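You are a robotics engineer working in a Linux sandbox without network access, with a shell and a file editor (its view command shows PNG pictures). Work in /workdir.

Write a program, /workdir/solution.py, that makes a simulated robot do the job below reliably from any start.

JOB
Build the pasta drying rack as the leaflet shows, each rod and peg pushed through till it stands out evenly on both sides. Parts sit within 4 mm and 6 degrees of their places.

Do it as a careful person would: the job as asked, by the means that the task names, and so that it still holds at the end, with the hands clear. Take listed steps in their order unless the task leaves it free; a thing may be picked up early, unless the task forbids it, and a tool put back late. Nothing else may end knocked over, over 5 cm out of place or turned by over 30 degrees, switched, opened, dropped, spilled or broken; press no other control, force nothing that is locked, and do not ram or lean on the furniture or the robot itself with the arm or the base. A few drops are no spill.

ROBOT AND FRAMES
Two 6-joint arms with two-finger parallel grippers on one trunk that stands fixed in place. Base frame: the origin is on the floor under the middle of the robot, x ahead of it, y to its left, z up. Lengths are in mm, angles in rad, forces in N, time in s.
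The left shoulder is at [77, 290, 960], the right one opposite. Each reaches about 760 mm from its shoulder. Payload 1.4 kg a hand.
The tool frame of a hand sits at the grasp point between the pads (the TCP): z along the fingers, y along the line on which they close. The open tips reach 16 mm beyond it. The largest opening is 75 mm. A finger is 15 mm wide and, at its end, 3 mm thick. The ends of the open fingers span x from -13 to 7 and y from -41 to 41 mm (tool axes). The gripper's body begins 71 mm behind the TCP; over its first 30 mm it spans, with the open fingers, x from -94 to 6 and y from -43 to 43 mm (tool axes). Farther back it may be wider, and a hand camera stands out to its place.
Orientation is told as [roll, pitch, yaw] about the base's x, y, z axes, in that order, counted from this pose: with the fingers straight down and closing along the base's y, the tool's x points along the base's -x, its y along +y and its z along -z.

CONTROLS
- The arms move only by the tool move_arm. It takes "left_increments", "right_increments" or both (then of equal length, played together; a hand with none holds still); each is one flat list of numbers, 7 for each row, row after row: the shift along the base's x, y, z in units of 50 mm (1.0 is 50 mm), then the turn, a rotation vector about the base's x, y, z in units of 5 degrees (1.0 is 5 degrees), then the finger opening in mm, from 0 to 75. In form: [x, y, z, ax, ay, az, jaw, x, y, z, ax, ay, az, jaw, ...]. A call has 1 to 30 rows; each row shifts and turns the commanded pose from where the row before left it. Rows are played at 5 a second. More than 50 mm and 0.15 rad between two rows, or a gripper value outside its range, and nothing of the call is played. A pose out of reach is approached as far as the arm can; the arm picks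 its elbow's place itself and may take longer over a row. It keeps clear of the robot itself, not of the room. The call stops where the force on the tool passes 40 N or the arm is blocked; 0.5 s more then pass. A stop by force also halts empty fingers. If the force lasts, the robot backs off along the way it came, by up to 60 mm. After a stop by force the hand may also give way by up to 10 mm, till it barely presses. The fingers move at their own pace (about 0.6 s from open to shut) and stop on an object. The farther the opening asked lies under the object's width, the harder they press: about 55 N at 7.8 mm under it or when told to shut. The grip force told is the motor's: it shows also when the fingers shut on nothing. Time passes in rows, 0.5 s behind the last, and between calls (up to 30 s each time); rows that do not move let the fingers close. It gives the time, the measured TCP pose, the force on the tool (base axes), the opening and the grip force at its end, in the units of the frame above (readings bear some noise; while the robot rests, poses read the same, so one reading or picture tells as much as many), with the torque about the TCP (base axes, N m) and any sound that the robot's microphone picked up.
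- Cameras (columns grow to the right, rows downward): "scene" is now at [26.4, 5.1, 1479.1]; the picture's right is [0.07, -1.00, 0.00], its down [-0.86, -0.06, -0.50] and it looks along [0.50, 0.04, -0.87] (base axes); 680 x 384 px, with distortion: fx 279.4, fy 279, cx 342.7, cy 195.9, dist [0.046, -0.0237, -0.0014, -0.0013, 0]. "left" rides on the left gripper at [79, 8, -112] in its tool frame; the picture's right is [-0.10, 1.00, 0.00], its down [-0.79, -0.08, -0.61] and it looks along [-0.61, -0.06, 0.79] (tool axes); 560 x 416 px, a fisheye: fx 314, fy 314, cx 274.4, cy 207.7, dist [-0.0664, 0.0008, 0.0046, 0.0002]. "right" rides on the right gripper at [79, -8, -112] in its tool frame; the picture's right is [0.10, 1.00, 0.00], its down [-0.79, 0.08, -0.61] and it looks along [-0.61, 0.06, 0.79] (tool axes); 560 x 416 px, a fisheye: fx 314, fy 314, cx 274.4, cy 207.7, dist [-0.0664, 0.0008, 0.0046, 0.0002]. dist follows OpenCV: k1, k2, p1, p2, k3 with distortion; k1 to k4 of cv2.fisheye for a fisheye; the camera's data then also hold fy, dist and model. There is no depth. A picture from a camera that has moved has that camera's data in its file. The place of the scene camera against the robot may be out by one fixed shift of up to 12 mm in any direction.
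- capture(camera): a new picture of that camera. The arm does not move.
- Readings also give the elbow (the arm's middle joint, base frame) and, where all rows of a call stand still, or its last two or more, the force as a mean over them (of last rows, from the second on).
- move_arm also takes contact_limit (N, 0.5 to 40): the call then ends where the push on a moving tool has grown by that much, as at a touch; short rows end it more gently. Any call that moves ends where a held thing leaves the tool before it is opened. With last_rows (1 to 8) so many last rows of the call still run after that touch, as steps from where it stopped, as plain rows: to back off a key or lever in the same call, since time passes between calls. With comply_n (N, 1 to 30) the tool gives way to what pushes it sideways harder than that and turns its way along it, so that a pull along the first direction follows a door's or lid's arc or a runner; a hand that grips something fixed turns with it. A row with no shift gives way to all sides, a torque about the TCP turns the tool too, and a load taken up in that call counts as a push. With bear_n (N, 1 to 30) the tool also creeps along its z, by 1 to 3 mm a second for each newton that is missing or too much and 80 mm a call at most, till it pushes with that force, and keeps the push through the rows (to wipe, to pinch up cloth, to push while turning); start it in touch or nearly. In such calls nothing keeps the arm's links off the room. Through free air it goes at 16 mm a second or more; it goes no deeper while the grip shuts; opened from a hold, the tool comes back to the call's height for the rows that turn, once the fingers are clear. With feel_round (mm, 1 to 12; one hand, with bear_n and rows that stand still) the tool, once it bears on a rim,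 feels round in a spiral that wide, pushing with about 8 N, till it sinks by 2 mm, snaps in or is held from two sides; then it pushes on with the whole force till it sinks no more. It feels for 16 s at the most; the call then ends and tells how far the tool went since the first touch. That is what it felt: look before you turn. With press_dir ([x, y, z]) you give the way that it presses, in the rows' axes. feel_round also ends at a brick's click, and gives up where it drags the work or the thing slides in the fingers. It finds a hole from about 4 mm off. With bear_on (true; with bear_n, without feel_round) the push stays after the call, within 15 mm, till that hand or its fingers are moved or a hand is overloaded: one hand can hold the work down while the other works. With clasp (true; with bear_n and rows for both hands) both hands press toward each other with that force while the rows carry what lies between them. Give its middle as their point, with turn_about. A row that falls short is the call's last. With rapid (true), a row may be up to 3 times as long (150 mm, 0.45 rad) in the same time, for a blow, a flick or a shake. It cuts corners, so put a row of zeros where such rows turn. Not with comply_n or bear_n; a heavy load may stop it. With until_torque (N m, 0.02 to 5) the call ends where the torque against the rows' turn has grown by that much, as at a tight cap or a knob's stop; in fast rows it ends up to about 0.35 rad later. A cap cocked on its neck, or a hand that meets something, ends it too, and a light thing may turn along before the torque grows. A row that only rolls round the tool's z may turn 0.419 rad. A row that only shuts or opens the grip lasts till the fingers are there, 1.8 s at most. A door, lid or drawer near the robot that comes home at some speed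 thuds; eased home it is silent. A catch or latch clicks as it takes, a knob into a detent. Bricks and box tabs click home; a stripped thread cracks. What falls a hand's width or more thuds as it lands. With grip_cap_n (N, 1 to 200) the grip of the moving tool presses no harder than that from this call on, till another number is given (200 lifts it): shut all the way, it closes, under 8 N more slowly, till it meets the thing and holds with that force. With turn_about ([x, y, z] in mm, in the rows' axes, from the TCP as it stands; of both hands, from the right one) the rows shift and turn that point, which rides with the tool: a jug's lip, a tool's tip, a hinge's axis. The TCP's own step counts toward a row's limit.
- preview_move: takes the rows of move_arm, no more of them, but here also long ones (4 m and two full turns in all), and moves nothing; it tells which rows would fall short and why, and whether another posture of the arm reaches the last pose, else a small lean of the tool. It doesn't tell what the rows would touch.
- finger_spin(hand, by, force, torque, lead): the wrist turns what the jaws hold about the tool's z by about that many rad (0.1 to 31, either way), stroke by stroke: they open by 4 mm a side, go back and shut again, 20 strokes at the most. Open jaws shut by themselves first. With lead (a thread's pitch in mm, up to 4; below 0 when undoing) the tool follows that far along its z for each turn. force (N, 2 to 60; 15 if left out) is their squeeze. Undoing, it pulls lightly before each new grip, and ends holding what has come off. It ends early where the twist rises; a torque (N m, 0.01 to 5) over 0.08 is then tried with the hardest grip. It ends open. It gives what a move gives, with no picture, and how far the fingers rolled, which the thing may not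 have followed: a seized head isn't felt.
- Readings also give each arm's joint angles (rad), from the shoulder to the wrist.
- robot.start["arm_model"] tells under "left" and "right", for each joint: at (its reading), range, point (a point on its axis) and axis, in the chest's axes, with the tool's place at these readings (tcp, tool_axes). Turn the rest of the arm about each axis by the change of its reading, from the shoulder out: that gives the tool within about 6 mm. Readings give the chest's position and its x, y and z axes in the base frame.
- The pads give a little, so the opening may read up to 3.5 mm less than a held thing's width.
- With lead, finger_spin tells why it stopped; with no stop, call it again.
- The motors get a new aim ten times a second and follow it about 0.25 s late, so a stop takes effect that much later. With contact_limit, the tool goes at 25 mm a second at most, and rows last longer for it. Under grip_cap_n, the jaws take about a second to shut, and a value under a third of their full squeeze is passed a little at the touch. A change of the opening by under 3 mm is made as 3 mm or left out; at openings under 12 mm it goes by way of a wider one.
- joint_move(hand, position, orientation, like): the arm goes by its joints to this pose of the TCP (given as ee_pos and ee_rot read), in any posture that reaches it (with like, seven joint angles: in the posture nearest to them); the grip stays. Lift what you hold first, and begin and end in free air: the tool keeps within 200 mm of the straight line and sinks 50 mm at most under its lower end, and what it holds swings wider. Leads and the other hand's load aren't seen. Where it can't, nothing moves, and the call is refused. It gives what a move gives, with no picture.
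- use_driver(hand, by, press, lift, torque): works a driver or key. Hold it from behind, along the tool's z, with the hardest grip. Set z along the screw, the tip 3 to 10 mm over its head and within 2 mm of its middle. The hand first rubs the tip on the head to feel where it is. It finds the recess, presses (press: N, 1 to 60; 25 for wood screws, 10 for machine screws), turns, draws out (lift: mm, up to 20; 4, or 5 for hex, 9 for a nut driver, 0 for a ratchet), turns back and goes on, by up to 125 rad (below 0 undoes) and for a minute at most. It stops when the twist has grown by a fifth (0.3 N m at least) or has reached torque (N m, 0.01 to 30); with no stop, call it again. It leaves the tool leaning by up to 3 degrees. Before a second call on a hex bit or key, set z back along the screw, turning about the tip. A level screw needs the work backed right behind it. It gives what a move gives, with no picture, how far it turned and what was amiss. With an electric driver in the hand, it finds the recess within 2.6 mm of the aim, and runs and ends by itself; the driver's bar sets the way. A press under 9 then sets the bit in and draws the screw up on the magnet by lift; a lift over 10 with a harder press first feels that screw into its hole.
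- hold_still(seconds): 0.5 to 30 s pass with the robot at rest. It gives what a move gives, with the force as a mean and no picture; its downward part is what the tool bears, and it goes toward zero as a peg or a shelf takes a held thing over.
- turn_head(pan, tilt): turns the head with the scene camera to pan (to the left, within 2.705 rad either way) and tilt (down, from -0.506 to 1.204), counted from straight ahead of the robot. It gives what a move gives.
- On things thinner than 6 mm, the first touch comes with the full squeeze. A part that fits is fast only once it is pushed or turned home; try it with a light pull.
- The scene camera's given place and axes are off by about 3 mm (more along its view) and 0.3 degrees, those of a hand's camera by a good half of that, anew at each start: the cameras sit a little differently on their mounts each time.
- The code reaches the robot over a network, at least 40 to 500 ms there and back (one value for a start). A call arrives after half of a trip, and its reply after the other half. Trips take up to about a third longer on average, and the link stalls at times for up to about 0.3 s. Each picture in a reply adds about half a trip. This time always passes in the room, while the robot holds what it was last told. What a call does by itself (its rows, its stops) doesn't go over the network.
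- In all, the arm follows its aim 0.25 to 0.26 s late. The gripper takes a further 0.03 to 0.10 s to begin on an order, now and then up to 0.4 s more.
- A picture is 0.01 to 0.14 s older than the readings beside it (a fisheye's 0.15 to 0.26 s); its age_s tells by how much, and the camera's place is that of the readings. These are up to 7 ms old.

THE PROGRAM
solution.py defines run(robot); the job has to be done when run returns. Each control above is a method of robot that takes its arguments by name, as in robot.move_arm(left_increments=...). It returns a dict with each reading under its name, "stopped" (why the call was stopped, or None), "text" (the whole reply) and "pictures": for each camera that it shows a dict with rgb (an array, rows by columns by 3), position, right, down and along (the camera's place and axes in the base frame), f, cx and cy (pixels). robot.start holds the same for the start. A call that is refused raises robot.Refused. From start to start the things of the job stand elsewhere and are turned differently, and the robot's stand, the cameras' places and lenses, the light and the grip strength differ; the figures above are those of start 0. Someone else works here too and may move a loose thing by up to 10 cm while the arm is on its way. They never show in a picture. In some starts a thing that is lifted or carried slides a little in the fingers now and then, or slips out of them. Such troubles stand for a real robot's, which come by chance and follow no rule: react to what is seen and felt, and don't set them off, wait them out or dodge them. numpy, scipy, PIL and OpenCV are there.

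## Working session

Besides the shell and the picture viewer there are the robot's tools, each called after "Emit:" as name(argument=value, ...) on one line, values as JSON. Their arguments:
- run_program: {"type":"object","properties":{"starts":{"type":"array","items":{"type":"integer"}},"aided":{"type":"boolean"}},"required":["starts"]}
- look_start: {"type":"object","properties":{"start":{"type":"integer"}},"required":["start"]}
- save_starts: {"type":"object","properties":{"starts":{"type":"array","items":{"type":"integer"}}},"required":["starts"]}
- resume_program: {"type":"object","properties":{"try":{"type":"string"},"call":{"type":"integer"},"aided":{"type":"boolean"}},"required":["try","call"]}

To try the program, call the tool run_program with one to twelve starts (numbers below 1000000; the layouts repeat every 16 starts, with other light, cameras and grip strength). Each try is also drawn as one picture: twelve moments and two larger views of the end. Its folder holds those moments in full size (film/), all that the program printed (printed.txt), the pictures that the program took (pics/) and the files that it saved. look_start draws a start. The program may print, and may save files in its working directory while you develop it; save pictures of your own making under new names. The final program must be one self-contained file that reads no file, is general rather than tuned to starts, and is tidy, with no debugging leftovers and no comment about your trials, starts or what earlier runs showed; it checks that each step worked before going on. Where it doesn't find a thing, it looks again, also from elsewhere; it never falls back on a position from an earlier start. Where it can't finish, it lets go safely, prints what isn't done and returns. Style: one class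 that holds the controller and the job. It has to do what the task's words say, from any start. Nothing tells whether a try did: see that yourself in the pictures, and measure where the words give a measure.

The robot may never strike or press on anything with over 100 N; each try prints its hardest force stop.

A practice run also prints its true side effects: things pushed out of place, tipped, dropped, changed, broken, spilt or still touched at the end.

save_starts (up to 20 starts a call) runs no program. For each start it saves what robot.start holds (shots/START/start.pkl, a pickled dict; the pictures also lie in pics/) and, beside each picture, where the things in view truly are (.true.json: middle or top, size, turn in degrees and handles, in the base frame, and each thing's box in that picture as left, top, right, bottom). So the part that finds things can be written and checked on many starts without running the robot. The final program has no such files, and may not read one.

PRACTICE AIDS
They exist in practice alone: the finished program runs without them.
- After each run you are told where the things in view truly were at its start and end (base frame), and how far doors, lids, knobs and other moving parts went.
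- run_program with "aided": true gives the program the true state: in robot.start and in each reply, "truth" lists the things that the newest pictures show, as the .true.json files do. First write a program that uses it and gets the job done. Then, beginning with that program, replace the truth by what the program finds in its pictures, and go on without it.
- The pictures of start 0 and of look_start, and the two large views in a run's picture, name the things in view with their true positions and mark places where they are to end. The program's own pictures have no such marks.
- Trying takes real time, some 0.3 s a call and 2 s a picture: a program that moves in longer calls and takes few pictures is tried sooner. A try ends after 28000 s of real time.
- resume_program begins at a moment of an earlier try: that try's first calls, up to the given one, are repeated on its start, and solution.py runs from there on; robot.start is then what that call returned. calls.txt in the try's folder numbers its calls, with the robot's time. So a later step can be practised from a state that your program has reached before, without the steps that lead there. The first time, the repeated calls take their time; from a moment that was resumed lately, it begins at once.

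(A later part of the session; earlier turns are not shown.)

```bash
cd /workdir; cat src/c_filter.py src/d_search.py
```

```text
    # ---------------------------------------------------------------- the filter

    def add_frame(self, name, parent, pose, spread, kind=None):
        """Takes a frame into the filter, with its pose in its parent and that pose's spread."""
        if name not in self.frames:
            self.frames[name] = SimpleNamespace(span=self.add_states(6))
        entry = self.frames[name]
        entry.parent, entry.pose, entry.kind = parent, pose, kind
        self.cov[entry.span, :] = self.cov[:, entry.span] = 0
        self.loosen(name, spread)

    def add_states(self, count):
        first = len(self.cov)
        self.cov = np.pad(self.cov, (0, count))
        return slice(first, first + count)

    def loosen(self, name, spread, about=(0, 0, 0)):
        """Allows that a frame has moved: shifts (mm) and turns (degrees) in its own axes."""
        span, lever = self.frames[name].span, adjoint(frame(about))
        self.cov[span, span] += lever @ np.diag((np.array(spread, float) * (1, 1, 1, DEG, DEG, DEG)) ** 2) @ lever.T

    def locate(self, name):
        """A frame's pose in the base frame, and how its small motions follow from the states."""
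        entry = self.frames[name]
        pose, slope = self.locate(entry.parent) if entry.parent else (np.eye(4), np.zeros((6, len(self.cov))))
        if name in HANDS:
            arm = self.arms[name]
            tool, points, axes = arm_chain(name, arm.joints + arm.errors)
            slope[:, arm.span] = adjoint(pose) @ np.c_[np.cross(points, axes), axes].T
            pose = pose @ tool
        pose = pose @ entry.pose
        slope[:, entry.span] += adjoint(pose)
        return pose, slope

    def pose(self, name):
        return self.locate(name)[0]

    def relation(self, name, to, at=(0, 0, 0)):
        """The pose of a point of one frame in another, and its slope in that point's axes."""
        (pose, slope), (origin, origin_slope) = self.locate(name), self.locate(to)
        pose = pose @ frame(at)
        return inverse(origin) @ pose, adjoint(inverse(pose)) @ (slope - origin_slope)

    def doubt(self, name, to, at=(0, 0, 0)):
        slope = self.relation(name, to, at)[1]
        return np.sqrt(np.maximum(np.einsum("ij,jk,ik->i", slope, self.cov, slope), 0))

    def attach(self, name, parent, twin=np.eye(4)):
        """From now on the frame rides on another one. A symmetry (twin) renames its axes."""
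        entry, (pose, slope) = self.frames[name], self.relation(name, parent)
        change = np.eye(len(self.cov))
        change[entry.span] = adjoint(inverse(twin)) @ slope
        self.cov, entry.parent, entry.pose = change @ self.cov @ change.T, parent, pose @ twin

    def snapshot(self):
        return {n: f.pose for n, f in self.frames.items()}, {h: a.errors for h, a in self.arms.items()}

    def apply(self, snapshot, step):
        for name, pose in snapshot[0].items():
            self.frames[name].pose = pose @ nudge(step[self.frames[name].span])
        for hand, errors in snapshot[1].items():
            self.arms[hand].errors = errors + step[self.arms[hand].span]

    def assume(self, name, to, pose, spread, at=(0, 0, 0)):
        """Feeds in that a point of a frame has a known pose in another; None leaves an axis free."""
        known = [i for i, s in enumerate(spread) if s is not None]
        noise = np.array([spread[i] * (1 if i < 3 else DEG) for i in known])
        actual, slope = self.relation(name, to, at)
        miss, slope = offset(inverse(actual) @ pose)[known], slope[known]
        gain = self.cov @ slope.T @ np.linalg.inv(slope @ self.cov @ slope.T + np.diag(noise ** 2))
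        self.apply(self.snapshot(), gain @ miss)
        self.cov = self.cov - gain @ slope @ self.cov
        self.cov = (self.cov + self.cov.T) / 2

    def follow_arm(self, hand, joints):
        """Takes in new joint readings; the farther an arm went, the less its old error holds."""
        arm, entry = self.arms[hand], self.frames[hand]
        way, arm.joints = np.abs(joints - arm.joints), joints
        if way.max() < 0.003:
            return
        self.cov[arm.span, arm.span] += np.diag(JOINT_PLAY ** 2 * np.minimum(way / 0.3, 1))
        keep = np.exp(-way.sum() / 0.6)
        entry.pose = nudge(keep * offset(entry.pose))
        self.cov[entry.span, :] *= keep
        self.cov[:, entry.span] *= keep
        self.loosen(hand, np.sqrt(1 - keep ** 2) * TOOL_WANDER + (0.1, 0.1, 0.1, 0.03, 0.03, 0.03), about=(0, 0, -100))

    # ---------------------------------------------------------------- seeing

    def parts(self):
        return [name for name, entry in self.frames.items() if entry.kind]

    def hand_solids(self, hand, tool, gap):
        """The fingers, the gripper's body and the camera of a hand at a pose."""
        fingers = [moved_solid(tool @ frame(EY * side * gap / 2), FINGERS[side]) for side in (-1, 1)]
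        camera = moved_solid(tool @ self.frames[hand + " camera"].pose, CAMERA_BOX.solids[0])
        return fingers + [moved_solid(tool, planes) for planes in PALM.solids] + [camera]

    def screens(self, camera, poses):
        """What can hide an edge from a camera: solids with margins, and the arms' links."""
        solids, links = [], []
        for name, pose in poses.items():
            if self.frames[name].kind:
                solids += [(moved_solid(pose, planes), -0.4) for planes in SHAPES[self.frames[name].kind].solids]
        for hand in HANDS:
            own = self.hand_solids(hand, poses[hand], self.arms[hand].gap)
            if hand == camera:
                solids += [(planes, 1.0) for planes in own[:3]]
            else:
                solids += [(planes, 2.0) for planes in own[:2]] + [(planes, 6.0) for planes in own[2:]]
                links.append(link_centres(hand, self.arms[hand].joints))
        return solids, np.vstack(links)

    @staticmethod
    def unhidden(screens, eye, points):
        solids, links = screens
        seen = np.ones(len(points), bool)
        for planes, margin in solids:
            seen &= ~hides(planes, eye, points, margin)
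        rays, centres = points - eye, links - eye
        share = np.clip(rays @ centres.T / (rays * rays).sum(1)[:, None], 0, 1)
        return seen & (np.linalg.norm(share[..., None] * rays[:, None] - centres, axis=2) > 50).all(1)

    @staticmethod
    def facing_edges(kind, eye):
        """The edge samples of a shape that face an eye: point, direction, way into the part, length, crease."""
        rows = SHAPES[kind].edges
        point, along, face, other, length, code = *np.split(rows[:, :12], 4, 1), rows[:, 12], rows[:, 13]
        view = unit(eye - point)
        a, b = (view * face).sum(1), (view * other).sum(1)
        crease = np.minimum(a, b) > 0.1 * (code == 2)
        shown = np.where(code == 1, a > 0.2, (np.maximum(a, b) > 0.1) & ((code == 0) | ~crease))
        sliver = np.where(code == 0, (np.minimum(a, b) > 0) & (np.minimum(a, b) < 0.07), False)
        keep = shown & ~sliver
        found = [point[keep], along[keep], -(face + other)[keep], length[keep], (crease & (code == 0))[keep]]
        found[2][(code == 1)[keep]] = -other[keep & (code == 1)]
        if kind in ROUND:
            radius, half = ROUND[kind]
            toward, distance = unit(eye * (1, 0, 1)), max(np.hypot(eye[0], eye[2]), radius * 1.5)
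            ticks = np.arange(3 - half, half - 2.9, 4.0)[:, None] * EY
            for side in (-1, 1):
                out = radius / distance * toward + side * np.sqrt(1 - (radius / distance) ** 2) * np.cross(EY, toward)
                count = len(ticks)
                more = [ticks + radius * out, np.tile(EY, (count, 1)), np.tile(-out, (count, 1)),
                        np.full(count, 4.0), np.zeros(count, bool)]
                found = [np.concatenate(pair) for pair in zip(found, more)]
        return found

    def expected_edges(self, camera, picture, names):
        """Where the filter expects edges in a picture, and how they move with the states."""
        located = {name: self.locate(name) for name in self.parts() + list(HANDS)}
        view, view_slope = self.locate(camera + " camera")
        screens, into = self.screens(camera, {n: pose for n, (pose, _) in located.items()}), inverse(view)
        rows = []
        for index, name in enumerate(names):
            pose = located[name][0]
            point, along, inward, length, crease = self.facing_edges(self.frames[name].kind, carry(inverse(pose), view[:3, 3]))
            rows.append(np.c_[carry(pose, point), along @ pose[:3, :3].T, inward @ pose[:3, :3].T, length, crease,
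                              np.full(len(point), index)])
        rows = np.vstack(rows)
        local = carry(into, rows[:, :3])
        rows = rows[in_view(picture, project(picture, local)) & (local[:, 2] > 25)]
        rows = rows[self.unhidden(screens, view[:3, 3], rows[:, :3])]
        points, owner = rows[:, :3], rows[:, 11].astype(int)
        pixels = project(picture, carry(into, points))
        by_point = np.stack([project(picture, carry(into, points + 0.01 * axis)) - pixels for axis in np.eye(3)], -1) / 0.01
        along, inward = (np.einsum("nij,nj->ni", by_point, rows[:, k:k + 3]) for k in (3, 6))
        normal = unit(along[:, ::-1] * (1, -1))
        normal *= np.where((normal * inward).sum(1) > 0, -1, 1)[:, None]
        by_motion = np.concatenate([by_point, np.cross(points[:, None], by_point)], 2)
        slope, end = np.zeros((len(rows), 2, len(self.cov))), np.zeros(len(rows), bool)
        for index, name in enumerate(names):
            own = owner == index
            slope[own] = by_motion[own] @ (located[name][1] - view_slope)
            if self.frames[name].kind in ROUND:
                end[own] = np.abs((unit(by_point[own] @ located[name][0][:3, 1]) * normal[own]).sum(1)) > 0.6
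        return SimpleNamespace(pixels=pixels, normal=normal, slope=slope, owner=owner, crease=rows[:, 10] > 0, end=end,
                               length=np.linalg.norm(along, axis=1) * rows[:, 9])

    @staticmethod
    def find_edges(image, wood, edges, reach):
        """For each expected edge, how far out along its normal a fitting one lies, and how strong it is."""
        ticks = np.arange(-np.ceil(reach.max()) - 3, np.ceil(reach.max()) + 3.1, 0.5)
        line = edges.pixels[:, None] + ticks[None, :, None] * edges.normal[:, None]
        across = edges.normal[:, None, ::-1] * (1, -1)
        profile = sum(colours_at(image, line + k * across) for k in (-1.2, 0, 1.2)) / 3
        strength = 2 * np.linalg.norm(gaussian_filter1d(profile, 1.4, axis=1, order=1), axis=2)
        wooden = sum(colours_at(wood, line + k * across) for k in (-1.2, 0, 1.2)) > 1.4
        middle = strength[:, 4:-4]
        peak = (middle > strength[:, 3:-5]) & (middle >= strength[:, 5:-3]) & (middle > 2.5) & wooden[:, :-8]
        peak &= wooden[:, 8:] | ~edges.crease[:, None]
        spread = ticks[4:-4] / reach[:, None]
        score = peak * np.sqrt(np.minimum(middle, 30)) * np.exp(-1.2 * spread ** 2) * (np.abs(spread) <= 1)
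        rows, best = np.arange(len(score)), score.argmax(1) + 4
        a, b, c = (strength[rows, best + k] for k in (-1, 0, 1))
        return ticks[best] + 0.25 * (a - c) / np.minimum(a - 2 * b + c, -1e-6), b * (score.max(1) > 0)

    @staticmethod
    def edge_distances(image):
        """For eight ways that an edge can face, the distance to the nearest edge of wood facing so."""
        smooth = cv2.GaussianBlur(image, (0, 0), 0.9)
        dx, dy = cv2.Sobel(smooth, cv2.CV_32F, 1, 0), cv2.Sobel(smooth, cv2.CV_32F, 0, 1)
        channel = (dx * dx + dy * dy).argmax(2)[..., None]
        dx, dy = (np.take_along_axis(d, channel, 2)[..., 0] for d in (dx, dy))
        v, u = np.nonzero(cv2.Canny(dx.astype(np.int16), dy.astype(np.int16), 22, 45, L2gradient=True))
        pixels, normal = np.c_[u, v], unit(np.c_[dx[v, u], dy[v, u]])
        pixels, normal = np.vstack([pixels, pixels]), np.vstack([normal, -normal])
        wooden = colours_at(wood_in(image), (pixels - 2.5 * normal)[:32000, None])[:, 0] > 0.7
        pixels, normal = pixels[:32000][wooden], normal[:32000][wooden]
        maps = np.ones((8, *image.shape[:2]), np.uint8)
        for way in range(8):
            facing = normal @ (np.cos(way * np.pi / 4), np.sin(way * np.pi / 4)) > 0.85
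            maps[way, pixels[facing, 1], pixels[facing, 0]] = 0
        return np.array([cv2.distanceTransform(m, cv2.DIST_L2, 3) for m in maps])

    @staticmethod
    def mismatch(distances, pixels, normal, cap):
        """From 0 to 1, how far each edge sample in rows of them lies from a real edge that faces its way."""
        way = np.round(np.arctan2(normal[:, 1], normal[:, 0]) / (np.pi / 4)).astype(int) % 8
        u, v = (np.clip((pixels[:, k::2] + 0.5).astype(np.int32), 0, distances.shape[2 - k] - 1) for k in (0, 1))
        return np.minimum(distances[way, v, u] / cap, 1)

    def search_states(self, distances, edges, start):
        """A sampling search, within the filter's doubt, for states that lay the expected edges on real ones."""
        count, weight = 350, edges.length * (1 + 5 * edges.end)
        chosen = np.searchsorted(np.cumsum(weight), (np.arange(count) + 0.5) * weight.sum() / count)
        values, vectors = np.linalg.eigh(self.cov)
        root = vectors * np.sqrt(np.maximum(values, 0))
        flow = edges.slope[chosen].reshape(2 * count, -1)
        _, sizes, modes = np.linalg.svd(flow @ root, full_matrices=False)
        sizes = sizes / np.sqrt(count)
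        basis = root @ modes[:np.clip((sizes > 0.4).sum(), 2, 14)].T
        origin, flow = edges.pixels[chosen].ravel() - flow @ start, flow @ basis
        draws = self.random.normal(0, 1.2, (2500, basis.shape[1]))
        for cap in np.geomspace(np.clip(sizes[0], 4, 14), 2.5, 8):
            cost = self.mismatch(distances, origin + draws @ flow.T, edges.normal[chosen], cap).mean(1) + 0.004 * (draws ** 2).sum(1)
            best = draws[np.argsort(cost)[:40]]
            parents = best[self.random.integers(0, 40, (3, 700))]
            jitter = self.random.normal(0, 1, parents[0].shape) * np.minimum(0.25 * cap / sizes[:basis.shape[1]], 0.4)
            draws = np.vstack([best, parents[0] + 0.5 * (parents[1] - parents[2]) + jitter])
        return basis @ best[0]

    def search_ends(self, distances, edges, cov):
        """A change of the states that slides rods and pegs till their ends lie on real edges."""
        change = np.zeros(len(cov))
        for owner in np.unique(edges.owner[edges.end]):
            own = edges.end & (edges.owner == owner)
            slope = np.einsum("ni,nij->nj", edges.normal[own], edges.slope[own])
            doubt = np.sqrt(np.maximum(((slope @ cov) * slope).sum(1), 0.01))
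            sigmas = np.linspace(-3.5, 3.5, 2 * int(7 * doubt.max()) + 3)
            changes = change + sigmas[:, None] * (cov @ slope[doubt.argmax()]) / doubt.max()
            pixels = edges.pixels[own].ravel() + changes @ edges.slope[own].reshape(-1, len(cov)).T
            cost = self.mismatch(distances, pixels, edges.normal[own], 2.5).mean(1) + 0.025 * sigmas ** 2
            if cost.min() < 0.7:
                change = changes[cost.argmin()]
        return change

    def fit_picture(self, camera, picture, names):
        """Updates the filter with a picture. Gives, for each part, the share of its expected edges that was found,
        their length in pixels, and the length found of a round part's ends less that not found."""
        image = picture["rgb"].astype(np.float32)
        prior, step, result = self.snapshot(), np.zeros(len(self.cov)), dict.fromkeys(names, Match(0, 0, 0))
        cov, wood, distances = self.cov, wood_in(image), self.edge_distances(image)
        for stage, reach in enumerate((None, None, 5.0, 3.5, 2.5, 2.0)):
            edges = self.expected_edges(camera, picture, names)
            if len(edges.pixels) < 12:
                self.apply(prior, 0 * step)
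                return result
            slope = np.einsum("ni,nij->nj", edges.normal, edges.slope)
            doubt = np.sqrt(np.maximum(((slope @ self.cov) * slope).sum(1), 0))
            if reach is None:
                if max(np.percentile(doubt, 90), (doubt * edges.end).max()) > (7.0 if stage else 2.0):
                    step = self.search_states(distances, edges, step)
                    self.apply(prior, step)
                continue
            if stage == 4:
                change = self.search_ends(distances, edges, cov)
                step, edges.pixels = step + change, edges.pixels + edges.slope @ change
            miss, strength = self.find_edges(image, wood, edges, np.minimum(1.8 + 3 * doubt, reach))
            strength *= ~edges.end | (stage >= 4)
            weight = np.minimum(edges.length / 6, 1) * (strength > 0) / (0.6 ** 2 + (4 / np.maximum(strength, 1)) ** 2)
            bulge = (edges.owner[:, None] == np.arange(len(names))) * ~edges.crease[:, None] * 0.25
            target, left = miss + slope @ step, miss
            for _ in range(4):
                robust = weight / (1 + (left / (0.22 * reach)) ** 2) ** 1.5
                coupling, own = slope.T @ (robust[:, None] * bulge), 1 + robust @ bulge ** 2
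                information = slope.T @ (robust[:, None] * slope) - coupling @ (coupling / own).T
                pull = slope.T @ (robust * target) - coupling @ ((robust * target) @ bulge / own)
                cov = np.linalg.solve(np.eye(len(step)) + self.cov @ information, self.cov)
                step = cov @ pull
                left = target - slope @ step
                left = left - bulge @ ((robust * left) @ bulge / own)
            self.apply(prior, step)
        self.cov = (cov + cov.T) / 2
        good = (strength > 0) & (np.abs(left) < 0.9)
        for index, name in enumerate(names):
            length = edges.length * (edges.owner == index)
            result[name] = Match(length @ good / max(length.sum(), 1), length.sum(), length @ (edges.end * (2 * good - 1)))
        self.last_fit = (edges, good, miss)
        return result

    # ---------------------------------------------------------------- finding

    def blanked(self, camera, picture):
        """A picture with the parts blacked out that are in the rack or in a hand."""
        rgb, into = picture["rgb"].copy(), inverse(self.pose(camera + " camera"))
        for name in self.parts() if "base" in self.parts() else ():
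            points = carry(into @ self.pose(name), SHAPES[self.frames[name].kind].skin)
            if self.frames[name].parent != "table" and points[:, 2].min() > 20:
                outline = cv2.convexHull(project(picture, points).round().astype(np.int32))
                cv2.fillConvexPoly(rgb, outline, (0, 0, 0))
                cv2.polylines(rgb, [outline], True, (0, 0, 0), 5)
        return {**picture, "rgb": rgb}

    def spot(self, camera, picture, kind, lie, count, area=WORK_AREA):
        """The best places in a picture for a kind of part that lies on the table, clear of the known parts: score, pose."""
        axes, middle, top = LIES[kind][lie]
        cell, step = {"peg": (1.5, 6), "peg rest": (3.0, 10), "rod": (2.5, 2)}.get(kind, (3.0, 3))
        places, colours = top_view(self.blanked(camera, picture), self.pose(camera + " camera"), TABLE_Z + top, cell, *area)
        table = table_and_leaflet(colours)[0]
        if not table.any():
            return []
        image, places = likeness(kind, lie, colours, table), places - EZ * (top - middle)
        scores, yaws = np.full(image.shape, -1.0), np.zeros(image.shape)
        for yaw in np.arange(-90, 270 if kind == "upright" else 90, step) * DEG:
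            score = cv2.filter2D(image, -1, stencil(kind, turn(EZ * yaw) @ axes, cell), borderType=cv2.BORDER_CONSTANT)
            yaws[score > scores], scores = yaw, np.maximum(score, scores)
        spots, known = [], [(self.frames[name].kind, self.pose(name)) for name in self.parts()]
        while len(spots) < count:
            for other, pose in known:
                scores[depth_in(other, carry(inverse(pose), places)) < (4 if other == "base" and kind in ROUND else 12)] = -1
            best = np.unravel_index(scores.argmax(), scores.shape)
            known = [(kind, frame(places[best], turn(EZ * yaws[best]) @ axes))]
            spots.append((scores[best], known[0][1]))
        return spots

    def register(self, name, camera, pose, slack):
        """Takes a part that a camera spotted into the filter; it lies level, give or take some slack (mm)."""
        kind, view = name.split()[0], self.pose(camera + " camera")
        upward = np.abs(pose[2, :3]) > 0.7
        spread = np.r_[np.where(upward, slack, 30), np.where(upward, 10, slack / 3)]
        spread[4] *= kind not in ROUND
        self.add_frame(name, "table", shifted(pose, -TABLE_Z * EZ), spread, kind)
        self.assume(name, camera + " camera", inverse(view) @ pose,
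                    [None if up else 4 + slack for up in upward] + [(4 if kind == "peg" else 2) if up else None for up in upward])

    def spot_missing(self, camera, picture, point=None, reach=0.0):
        """Looks in a picture, all over or round a point, for the parts whose places are not known, and confirms them.
        Pegs are too small for the head's camera."""
        sought = self.missing()
        for kind in KIT:
            around = reach + (0 if kind == "peg" else 150)
            area = (point[:2] - around, point[:2] + around) if reach else WORK_AREA
            for lie in range(len(LIES[kind])):
                names = [name for name in self.missing() if name.startswith(kind)]
                if not names or (kind == "peg" and camera == "scene"):
                    break
                spots = self.spot(camera, picture, kind, lie, len(names), area)
                self.note("spots", kind, lie, [round(score, 2) for score, _ in spots])
                for name, (score, pose) in zip(names, spots):
                    if score > SPOT_SCORE[kind][lie]:
                        if kind == "base" and pose[0, 0] < 0:
                            pose = pose @ frame(axes=turn(EZ * np.pi))
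                        disturbed = name in self.frames and kind != "base"
                        self.register(name, camera, pose, (8 if kind in ROUND else 1.5) if disturbed else 0.2)
        self.confirm([name for name in sought if name in self.parts()])

    def missing(self):
        return [name for name in NAMES if name not in self.parts()]

    def forget(self, name):
        """Strikes a part off the known ones, and its place in the rack off the filled ones."""
        self.frames[name].kind = None
        for slot in self.slots:
            if slot.part == name:
                slot.part, slot.done = None, False
        for rider in self.parts() if name != "base" else ():
            if self.frames[rider].parent == name:
                self.attach(rider, "base")

    def overlook(self, point, height):
        """Brings a free hand's camera high over a point of the table. Gives the hand, or None."""
        for hand in sorted(HANDS, key=lambda side: np.linalg.norm(arm_root(side) - point)):
            heading = np.arctan2(*(point - arm_root(hand))[1::-1])
            body, obstacles = self.body(hand, 75), self.obstacles()
            for lean, aside in product(np.arange(5, 56, 10) * DEG, (0, 0.5, -0.5)):
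                pose = frame(point, tool_axes(heading + aside, lean)) @ frame((-15, 0, -height))
                joints, room = self.joints_for(hand, pose)
                if not self.arms[hand].holds and room > 15 and self.clearance(hand, joints, body, obstacles) > 35:
                    self.park(OTHER[hand])
                    self.travel(hand, pose)
                    self.set_jaw(hand, 75)
                    return hand
        return None

    def note_leaflet(self, picture):
        """Puts a screen of obstacle points where the leaflet stands, with some to spare on both sides."""
        places, colours = top_view(picture, self.pose("scene camera"), TABLE_Z, 3.0, *WORK_AREA)
        sheet = table_and_leaflet(colours)[1]
        columns = np.nonzero(sheet.any(0))[0]
        if len(columns) > 40:
            columns = columns[len(columns) // 4:-len(columns) // 4]
            foot = places[sheet[:, columns].argmax(0), columns]
            line = np.polyfit(foot[:, 1], foot[:, 0], 1)
            y, z = np.meshgrid(foot[:, 1].mean() + np.arange(-300, 301, 15), np.arange(0, 281, 15))
            self.leaflet = np.stack([np.polyval(line, y) + 0.15 * z, y, TABLE_Z + z], -1).reshape(-1, 3)

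    def survey(self):
        """Finds the parts whose places are not known: with the head's camera, then with the hands' from above."""
        self.park(*HANDS)
        picture = self.robot.capture(camera="scene")["pictures"]["scene"]
        if not len(self.leaflet):
            self.note_leaflet(picture)
        self.spot_missing("scene", picture)
        hints = []
        for kind in {name.split()[0] for name in self.missing()}:
            hints += [(score + 0.2, pose) for score, pose in self.spot("scene", picture, "peg rest" if kind == "peg" else kind, 0, 2)]
            hints += self.spot("scene", picture, kind, -1, 3)
        self.note("hints", [(round(score, 2), pose[:2, 3].round()) for score, pose in hints])
        stops = [(pose[:3, 3], 130) for score, pose in sorted(hints, key=lambda hint: -hint[0]) if score > 0.45]
        stops += [(np.array([x, y, TABLE_Z]), 220) for x, y in product((350, 580), (-450, -220, 10, 240, 470))]
        for point, height in stops:
            hand = self.missing() and self.overlook(point, height)
            if hand:
                self.see(hand)
                self.spot_missing(hand, self.picture, point, 0.7 * height)

    def confirm(self, names):
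        """Checks spotted parts from above with the hands' cameras, and forgets those that are not there."""
        while names:
            point = self.pose(names[0])[:3, 3]
            hand = self.overlook(point, 130 if names[0].startswith("peg") else 170)
            near = [name for name in names if hand and np.linalg.norm(self.pose(name)[:3, 3] - point) < 170]
            lost = self.see(hand, near) if hand else []
            clear = [name for name in near if self.fits[name].length > 1.5 * SHAPES[self.frames[name].kind].radius]
            for name in lost:
                self.forget(name)
            names = [name for name in names[1:] if name not in lost + clear]
```

```bash
cd /workdir; cat src/d_seeing.py src/e_motion.py
```

```text
    def see(self, camera, wanted=(), fresh=True, may_slide=True):
        """Takes a picture into the filter. Gives those of the wanted parts that are in view and not where they should be."""
        if fresh:
            self.picture = self.robot.capture(camera=camera)["pictures"][camera]
        eye, before, best = self.pose(camera + " camera")[:3, 3], (self.snapshot(), self.cov.copy()), None
        names = [name for name in self.parts() if name in wanted or self.frames[name].kind not in ROUND
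                 or np.linalg.norm(self.pose(name)[:3, 3] - eye) < 330]
        for attempt in range(4):
            self.restore(*before)
            for name in set(best[1]) & set(wanted) if best else ():
                self.allow_move(name, 3 if attempt == 3 else 1)
            for hand in HANDS if attempt >= 2 else ():
                self.loosen(hand, (2.5, 2.5, 2.5, 0.6, 0.6, 0.6), about=(0, 0, -100))
            fits = self.fit_picture(camera, self.picture, names)
            score = sum(fit.share * fit.length for fit in fits.values()) / (1 + sum(fit.length for fit in fits.values()))
            lost = [name for name, fit in fits.items() if fit.length > 50 and fit.share < FOUND_SHARE[self.frames[name].kind]]
            if best is None or score > best[0] + 0.02 * attempt:
                best = score, lost, self.snapshot(), self.cov, fits
            if best[0] > 0.75 and not set(best[1]) & set(wanted):
                break
        _, lost, *state, self.fits = best
        self.restore(*(before if lost else state))
        if lost and len(lost) < len(names):
            self.fit_picture(camera, self.picture, [name for name in names if name not in lost])
        for name in wanted:
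            if self.frames[name].kind in ROUND and self.fits[name].ends < -3 and may_slide and self.slide(camera, name):
                self.cov = before[1]
                self.loosen(name, (0, 4, 0, 0, 0, 0))
                return self.see(camera, wanted, fresh=False, may_slide=False)
        self.note("see", camera, self.picture, self.fits)
        return [name for name in wanted if name in lost]

    def slide(self, camera, name):
        """Slides a rod or peg along itself, if its outline fits the last picture clearly better so. Gives whether it did."""
        entry, distances = self.frames[name], self.edge_distances(self.picture["rgb"].astype(np.float32))
        start, gains = entry.pose, []
        shifts = np.linspace(-0.5, 0.5, 61) * ROUND[entry.kind][1]
        for shift in shifts:
            entry.pose = start @ frame(shift * EY)
            edges = self.expected_edges(camera, self.picture, [name])
            found = edges.length * (1 - 2 * self.mismatch(distances, edges.pixels.reshape(1, -1), edges.normal, 3.5)[0])
            gains.append((found.sum(), found @ edges.end))
        (outline, ends), middle = np.transpose(gains), len(shifts) // 2
        best = np.argmax(outline + 2 * ends)
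        better = ends[best] > 3 and outline[best] - outline[middle] > 15 and abs(shifts[best]) > 3
        self.note("slide", name, shifts[best], outline[[middle, best]], ends[[middle, best]], better)
        entry.pose = start @ frame(shifts[best] * better * EY)
        return better

    def expect(self, camera, name):
        if self.see(camera, [name]):
            raise Lost([name])

    def allow_move(self, name, size):
        """Allows that a part has moved a little, in the ways that are open to it."""
        entry = self.frames[name]
        if entry.parent in HANDS:
            self.allow_slip(entry.parent, size)
        elif entry.parent == "table":
            up = np.abs(entry.pose[2, :3]) if entry.kind not in ROUND else np.full(3, 0.5) * (1, 0, 1)
            self.loosen(name, 2 * size * np.r_[1.05 - up, 0.02 + up])
        else:
            self.allow_sway(size)
            sag = {"peg": 2.0, "rod": 0.7}.get(entry.kind, 0.4)
            hole = inverse(entry.pose)[1, 3] * EY * (entry.kind in ROUND)
            self.loosen(name, size * np.r_[0.3 + 2 * np.abs(SEATS[entry.kind].way), sag, 0.4, sag], about=hole)

    def restore(self, snapshot, cov):
        self.apply(snapshot, np.zeros(len(cov)))
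        self.cov = cov.copy()

    def view_doubt(self, hand, joints, pair, focus):
        """The covariance of one part's pose against another's, at a point, from a picture at these joint readings."""
        arm, spread = self.arms[hand], np.zeros((6, 6))
        arm.joints, actual = joints, arm.joints
        edges = self.expected_edges(hand, self.robot.start["pictures"][hand], pair)
        arm.joints = actual
        for index, name in enumerate(pair):
            own, lever = edges.owner == index, adjoint(inverse(self.pose(name)) @ frame(focus)) / TURN_LEVER
            slope = np.einsum("ni,nij->nj", edges.normal[own], edges.slope[own][..., self.frames[name].span]) @ lever
            slope = np.c_[slope, ~edges.crease[own] / 10]
            weight = np.minimum(edges.length[own] / 6, 1) * np.where(edges.crease[own], 0.5, 1.5)
            spread += np.linalg.inv(slope.T @ (weight[:, None] * slope) + np.eye(7) / 16)[:6, :6]
        return spread

    def rate_views(self, hand, pair, point, keep_off, distances):
        """Free joint readings from which a hand's camera adds to what is known of a point of one part against another,
        the best first. A held part may swivel between the pads at any time, which its own hand's camera hardly sees."""
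        arm, count, pose, cov = self.arms[hand], 5000, self.pose(pair[0]), self.cov.copy()
        focus = carry(pose, point)
        if self.holder(pair[0]):
            self.allow_slip(self.holder(pair[0]), 0.3)
        slope = TURN_LEVER[:, None] * adjoint(frame(axes=pose[:3, :3])) @ self.relation(*pair, point)[1]
        known, self.cov = np.linalg.inv(slope @ self.cov @ slope.T + np.eye(6) / 10), cov
        toward = np.arctan2(*(focus - arm_root(hand))[1::-1])
        angles = self.random.uniform((-1.5, 0, -1.8), (1.5, 1.8, 1.8), (count, 3)) + (toward, 0, 0)
        rays = np.c_[self.random.uniform((-0.5, -0.5), (0.5, -0.05), (count, 2)), np.ones(count)]
        spots = carry(self.frames[hand + " camera"].pose, unit(rays) * self.random.uniform(*distances, (count, 1)))
        poses = np.array([frame(focus, tool_axes(*angle)) @ frame(-spot) for angle, spot in zip(angles, spots)])
        joints, room = self.joints_for(hand, poses)
        body, obstacles, views = self.body(hand, 75), np.r_[self.obstacles(arm=OTHER[hand]), keep_off], []
        heights = (poses[:, 2, :3] @ body.points.T).min(1) + poses[:, 2, 3] - TABLE_Z
        for candidate in joints[(room > 12) & (heights > 60)]:
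            if len(views) < 60 and self.clearance(hand, candidate, body, obstacles) > 25:
                spread = self.view_doubt(hand, candidate, pair, focus)
                doubt = np.trace(np.linalg.inv(known + np.linalg.inv(spread))) + 0.03 * np.trace(spread[:3, :3])
                views.append((doubt * (1 + np.linalg.norm((candidate - arm.joints) * JOINT_LEVER) / 2000), candidate))
        return [candidate for _, candidate in sorted(views, key=lambda view: view[0])]

    def look(self, hand, pair, point=(0, 0, 0), keep_off=np.zeros((0, 4))):
        """A free hand looks at a point of one part against another from the best place that it can get to, near or far,
        or else from its parking place. Gives the parts not found."""
        views = (view for distances in ((170, 330), (330, 480))
                 for view in self.rate_views(hand, pair, point, keep_off, distances)[:12])
        legs = next(filter(None, (self.route(hand, view, 15.0, 0.2) for view in views)), None)
        self.travel(hand, self.pose_for(hand, legs[-1]) if legs else parking_pose(hand), legs)
        self.set_jaw(hand, 75)
        return self.see(hand, pair)

    def sight(self, hand, pair, point, keep_off):
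        """A free hand looks from place after place till a point of one part is known against another well enough."""
        enough, seen = 0.5 + 0.5 * EY * (self.frames[pair[0]].kind in ROUND), False
        for _ in range(3):
            lost = self.look(hand, pair, point, keep_off)
            self.note("sight", pair, lost, self.doubt(*pair, point)[:3])
            seen |= not lost
            if not lost and (self.doubt(*pair, point)[:3] < enough).all():
                break
        if not seen:
            raise Lost(lost)

    # ---------------------------------------------------------------- moving

    def joints_for(self, hand, pose):
        """The joint readings at which a hand truly has a pose, and the room left there (mm, below 0: none)."""
        joints, reach = arm_joints(hand, inverse(self.frames[hand + " root"].pose) @ pose @ inverse(self.frames[hand].pose))
        joints = joints - self.arms[hand].errors
        return joints, np.minimum(reach, 150 * np.minimum(joints - JOINT_LOW, JOINT_HIGH - joints).min(-1))

    def pose_for(self, hand, joints):
        return self.frames[hand + " root"].pose @ arm_pose(hand, joints + self.arms[hand].errors) @ self.frames[hand].pose

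    def play(self, hand, aims, **options):
        """Sends the arm through aims, given as the tool's poses in its readings. Gives why it stopped, or None."""
        arm, rows = self.arms[hand], []
        for aim in aims:
            step = np.r_[aim[:3, 3] - arm.command[:3, 3], turn_of(aim @ inverse(arm.command))]
            count = 1 + int(max(np.linalg.norm(step[:3]) / 48, np.linalg.norm(step[3:]) / 0.14))
            rows += [np.r_[step[:3] / 50 / count, step[3:] / (5 * DEG) / count, arm.jaw]] * count
            arm.command = aim
        for first in range(0, len(rows), 30):
            increments = {hand + "_increments": np.ravel(rows[first:first + 30]).tolist()}
            self.take_reading(self.robot.move_arm(**increments, **options))
            if self.reading["stopped"] or "out of reach" in self.reading["text"]:
                arm.command, arm.drag = self.read_tool(hand), np.zeros(6)
                return self.reading["stopped"] or SHORT
        return None

    def follow(self, hand, path, learn=0.0):
        """Moves through joint readings, aiming ahead by the joints' friction. In free air, a share (learn)
        of what the arm misses at the end is made up for in later moves."""
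        arm, aims = self.arms[hand], []
        for before, joints in zip([arm.joints, *path], path):
            arm.drag = np.clip(arm.drag + (joints - before) / 0.003, -1, 1)
            aims.append(arm_pose(hand, joints + FRICTION_LAG * arm.drag))
        stopped = self.play(hand, aims + aims[-1:] * 2)
        arm.command = blend(arm.command, arm_pose(hand, arm.joints + FRICTION_LAG * arm.drag), learn)
        return stopped

    def line(self, hand, pose, step=12.0, learn=0.0, wiggle=0.0):
        """Moves the hand straight to a pose, by a step (mm) in each row; with a wiggle (mm), in a screw round that line."""
        start = self.pose(hand)
        change, way = offset(inverse(start) @ pose), unit(pose[:3, 3] - start[:3, 3])
        count = 1 + int(max(np.linalg.norm(change[:3]), 300 * np.linalg.norm(change[3:])) / step)
        aside = wiggle * unit(np.cross(way, self.random.normal(size=3)))
        poses = [shifted(blend(start, pose, k / count), turn(k * way) @ aside) for k in range(1, count)]
        path, room = self.joints_for(hand, np.array(poses + [pose]))
        return self.follow(hand, path[:max(1, np.cumprod(room > -2).sum())], learn)

    def stroke(self, hand, pose, way, back=25.0, learn=1.0):
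        """Backs off and runs up to a pose along a way. Small moves stick, but the same stroke ends alike each time."""
        path = self.joints_for(hand, np.array([shifted(pose, -share * back * way) for share in (1, 0.65, 0.3, 0)]))[0]
        run = path[-1] - path[0]
        start = path[0] - np.where(run < 0, -1, 1) * np.maximum(RUN_UP - np.abs(run), 0)
        return self.follow(hand, [(self.arms[hand].joints + start) / 2, start, start, start, *path[1:]], learn)

    def set_jaw(self, hand, jaw, squeeze=200):
        arm, order = self.arms[hand], (float(np.clip(jaw, 0, 75)), squeeze)
        if order != (arm.jaw, arm.squeeze):
            arm.jaw, arm.squeeze = order
            self.play(hand, [arm.command] * 4, grip_cap_n=squeeze)

    def body(self, hand, gap, load=None):
        """A hand's solids, all but the fingers with some to spare, and points on them, in its own axes.
        A load is the kind and pose of a held part."""
        solids = self.hand_solids(hand, np.eye(4), gap)
        solids[2:] = [planes - (0, 0, 0, 7) for planes in solids[2:]]
        points = [finger_skin(side) + EY * side * gap / 2 for side in (-1, 1)]
        points += [PALM.skin[::7], carry(self.frames[hand + " camera"].pose, CAMERA_BOX.skin[::3])]
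        if load:
            solids += [moved_solid(load[1], planes) for planes in SHAPES[load[0]].solids]
            points.append(carry(load[1], SHAPES[load[0]].skin[::3]))
        points = np.vstack(points)
        size = max(len(planes) for planes in solids)
        return SimpleNamespace(planes=np.vstack([np.resize(planes, (size, 4)) for planes in solids]), count=len(solids),
                               points=points, low=points.min(0)[:, None] - 7, high=points.max(0)[:, None] + 7)

    def load(self, hand):
        name = self.arms[hand].holds
        return name and (self.frames[name].kind, inverse(self.pose(hand)) @ self.pose(name))

    def arm_points(self, hand, joints, body, berth=0.0):
        """An arm as an obstacle: points, each with a radius."""
        points, links = carry(self.pose_for(hand, joints), body.points), link_centres(hand, joints)
        return np.r_[np.c_[points, np.full(len(points), berth)], np.c_[links, np.full(len(links), LINK_RADIUS + berth)]]

    def obstacles(self, ignore=(), arm=None, berth=15.0):
        """Points on the things on the table, and on an arm if one is named."""
        things = [(self.frames[name].kind, self.pose(name)) for name in self.parts() if name not in ignore]
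        points = np.vstack([PLATFORM] + [carry(pose, SHAPES[kind].skin) for kind, pose in things + list(self.rests.items())])
        points = points[points[:, 2] > self.frames["table"].pose[2, 3] + 2]
        points = np.r_[np.c_[points, np.zeros(len(points))], np.c_[self.leaflet, np.full(len(self.leaflet), 8)]]
        if arm:
            points = np.r_[points, self.arm_points(arm, self.arms[arm].joints, self.body(arm, self.arms[arm].gap), berth)]
        return np.asfortranarray(points)

    @staticmethod
    def body_clearance(body, tool, obstacles, most):
        into, radius = inverse(tool), obstacles[:, 3]
        local = into[:3, :3] @ obstacles[:, :3].T + into[:3, 3:]
        near = np.maximum(body.low - local, local - body.high).max(0) - radius < most
        if not near.any():
            return most
        depth = (body.planes[:, :3] @ local[:, near] + body.planes[:, 3:]).reshape(body.count, -1, near.sum())
        return min(most, (depth.max(1).min(0) - radius[near]).min())

    def clearance(self, hand, joints, body, obstacles, most=40.0):
        """How far an arm with its hand stays from the obstacles and the table, which the fingers may graze."""
        tool, links = self.pose_for(hand, joints), link_centres(hand, joints)
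        least = min(most, (body.points @ tool[2, :3]).min() + tool[2, 3] - self.frames["table"].pose[2, 3] + 3)
        least = self.body_clearance(body, tool, np.column_stack([links[:6], np.full(6, LINK_RADIUS)]), least)
        least = self.body_clearance(body, tool, obstacles, least)
        low, high = links[1:].min(0)[:, None], links[1:].max(0)[:, None]
        near = obstacles[np.maximum(low - obstacles.T[:3], obstacles.T[:3] - high).max(0) - obstacles[:, 3] < LINK_RADIUS + least]
        return (cdist(links[1:], near[:, :3]) - near[:, 3] - LINK_RADIUS).min(initial=least)

    def route(self, hand, goal, berth, effort):
        """A free way to joint readings, as the corners of straight legs. The corners of the last ways serve again."""
        arm = self.arms[hand]
        body, obstacles = self.body(hand, arm.gap, self.load(hand)), self.obstacles([arm.holds], OTHER[hand], berth)
        nodes = [arm.joints, goal]
        ends = [(joints, self.clearance(hand, joints, body, obstacles)) for joints in nodes]

        def free(start, end, margin):
            length, share = max(np.abs(end - start) @ JOINT_LEVER, 1), 0.0
            while share < 1:
                joints = start + share * (end - start)
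                need = min([margin] + [room - 2 + 0.06 * np.abs(joints - near) @ JOINT_LEVER for near, room in ends])
                room = self.clearance(hand, joints, body, obstacles, 60)
                if room < need:
                    return False
                share += max(1.5 * room, 15) / length
            return True

        for pose in [self.pose_for(hand, joints) for joints in nodes]:
            back = -pose[:3, 2]
            vias = [shifted(pose, up * EZ + out * back) for up, out in product((0, 55, 130, 220), (0, 20, 55, 120))][1:]
            vias += [via @ nudge(self.random.normal(0, (15, 15, 15, 0.12, 0.12, 0.12))) for via in vias]
            nodes += [joints for joints, room in zip(*self.joints_for(hand, np.array(vias))) if room > 5]
        nodes += arm.trail
        for share in self.random.uniform(0, 1, 90):
            joints = arm.joints + share * (goal - arm.joints) + self.random.normal((0, -0.35, 0, -0.1, 0, 0), 0.3)
            if self.joints_for(hand, self.pose_for(hand, joints))[1] > 10 and joints[2] > 0.6:
                nodes.append(joints)
        for margin, tries in ((30, 100), (15, 400), (7, 600)):
            lengths, checked = cdist(nodes * JOINT_LEVER, nodes * JOINT_LEVER) + 60, set()
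            for _ in range(int(effort * tries)):
                before, way = dijkstra(lengths, indices=0, return_predecessors=True)[1], [1]
                while way[0] > 0:
                    way.insert(0, before[way[0]])
                if way[0] < 0:
                    break
                for leg in [(k, k) for k in way] + list(zip(way, way[1:])):
                    if leg not in checked and not free(nodes[leg[0]], nodes[leg[1]], margin):
                        lengths[leg if leg[0] != leg[1] else leg[0]] = np.inf
                        break
                    checked.add(leg)
                else:
                    arm.trail = ([nodes[k] for k in way] + arm.trail)[:14]
                    return [nodes[k] for k in way]
        return None

    def travel(self, hand, pose, legs=None, make_room=True):
        """Takes a hand to a pose by a free way, with a wider berth for the other arm if the robot holds it back.
        If there is none, the other hand makes room, unless it holds something."""
        arm, goal, other = self.arms[hand], self.joints_for(hand, pose)[0], OTHER[hand]
        may_move = make_room and not self.arms[other].holds
        for attempt in range(6):
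            if np.abs(goal - arm.joints).max() < (0.08 if attempt else 0.02):
                return
            legs = legs or self.route(hand, goal, 15.0 + 12 * attempt, 0.5 if may_move else 2)
            if may_move and (legs is None or attempt > 1):
                self.travel(other, parking_pose(other), make_room=False)
                return self.travel(hand, pose, make_room=False)
            if legs is None:
                raise Trouble(f"no free way for the {hand} hand")
            path = []
            for start, end in zip(legs, legs[1:]):
                count = 2 + int(np.linalg.norm((end - start) * JOINT_LEVER) / 28)
                path += [start + (end - start) * (1 - np.cos(np.pi * (k + 1) / count)) / 2 for k in range(count)]
            if self.follow(hand, path, 0.6) not in (None, SHORT):
                raise Trouble(f"the {hand} arm was stopped on its way")
            legs = None
        raise Trouble(f"the {hand} arm did not get to its goal")

    def park(self, *hands):
        for hand in hands:
            if np.abs(self.pose(hand) - parking_pose(hand)).max() > 40:
                self.travel(hand, parking_pose(hand))
```

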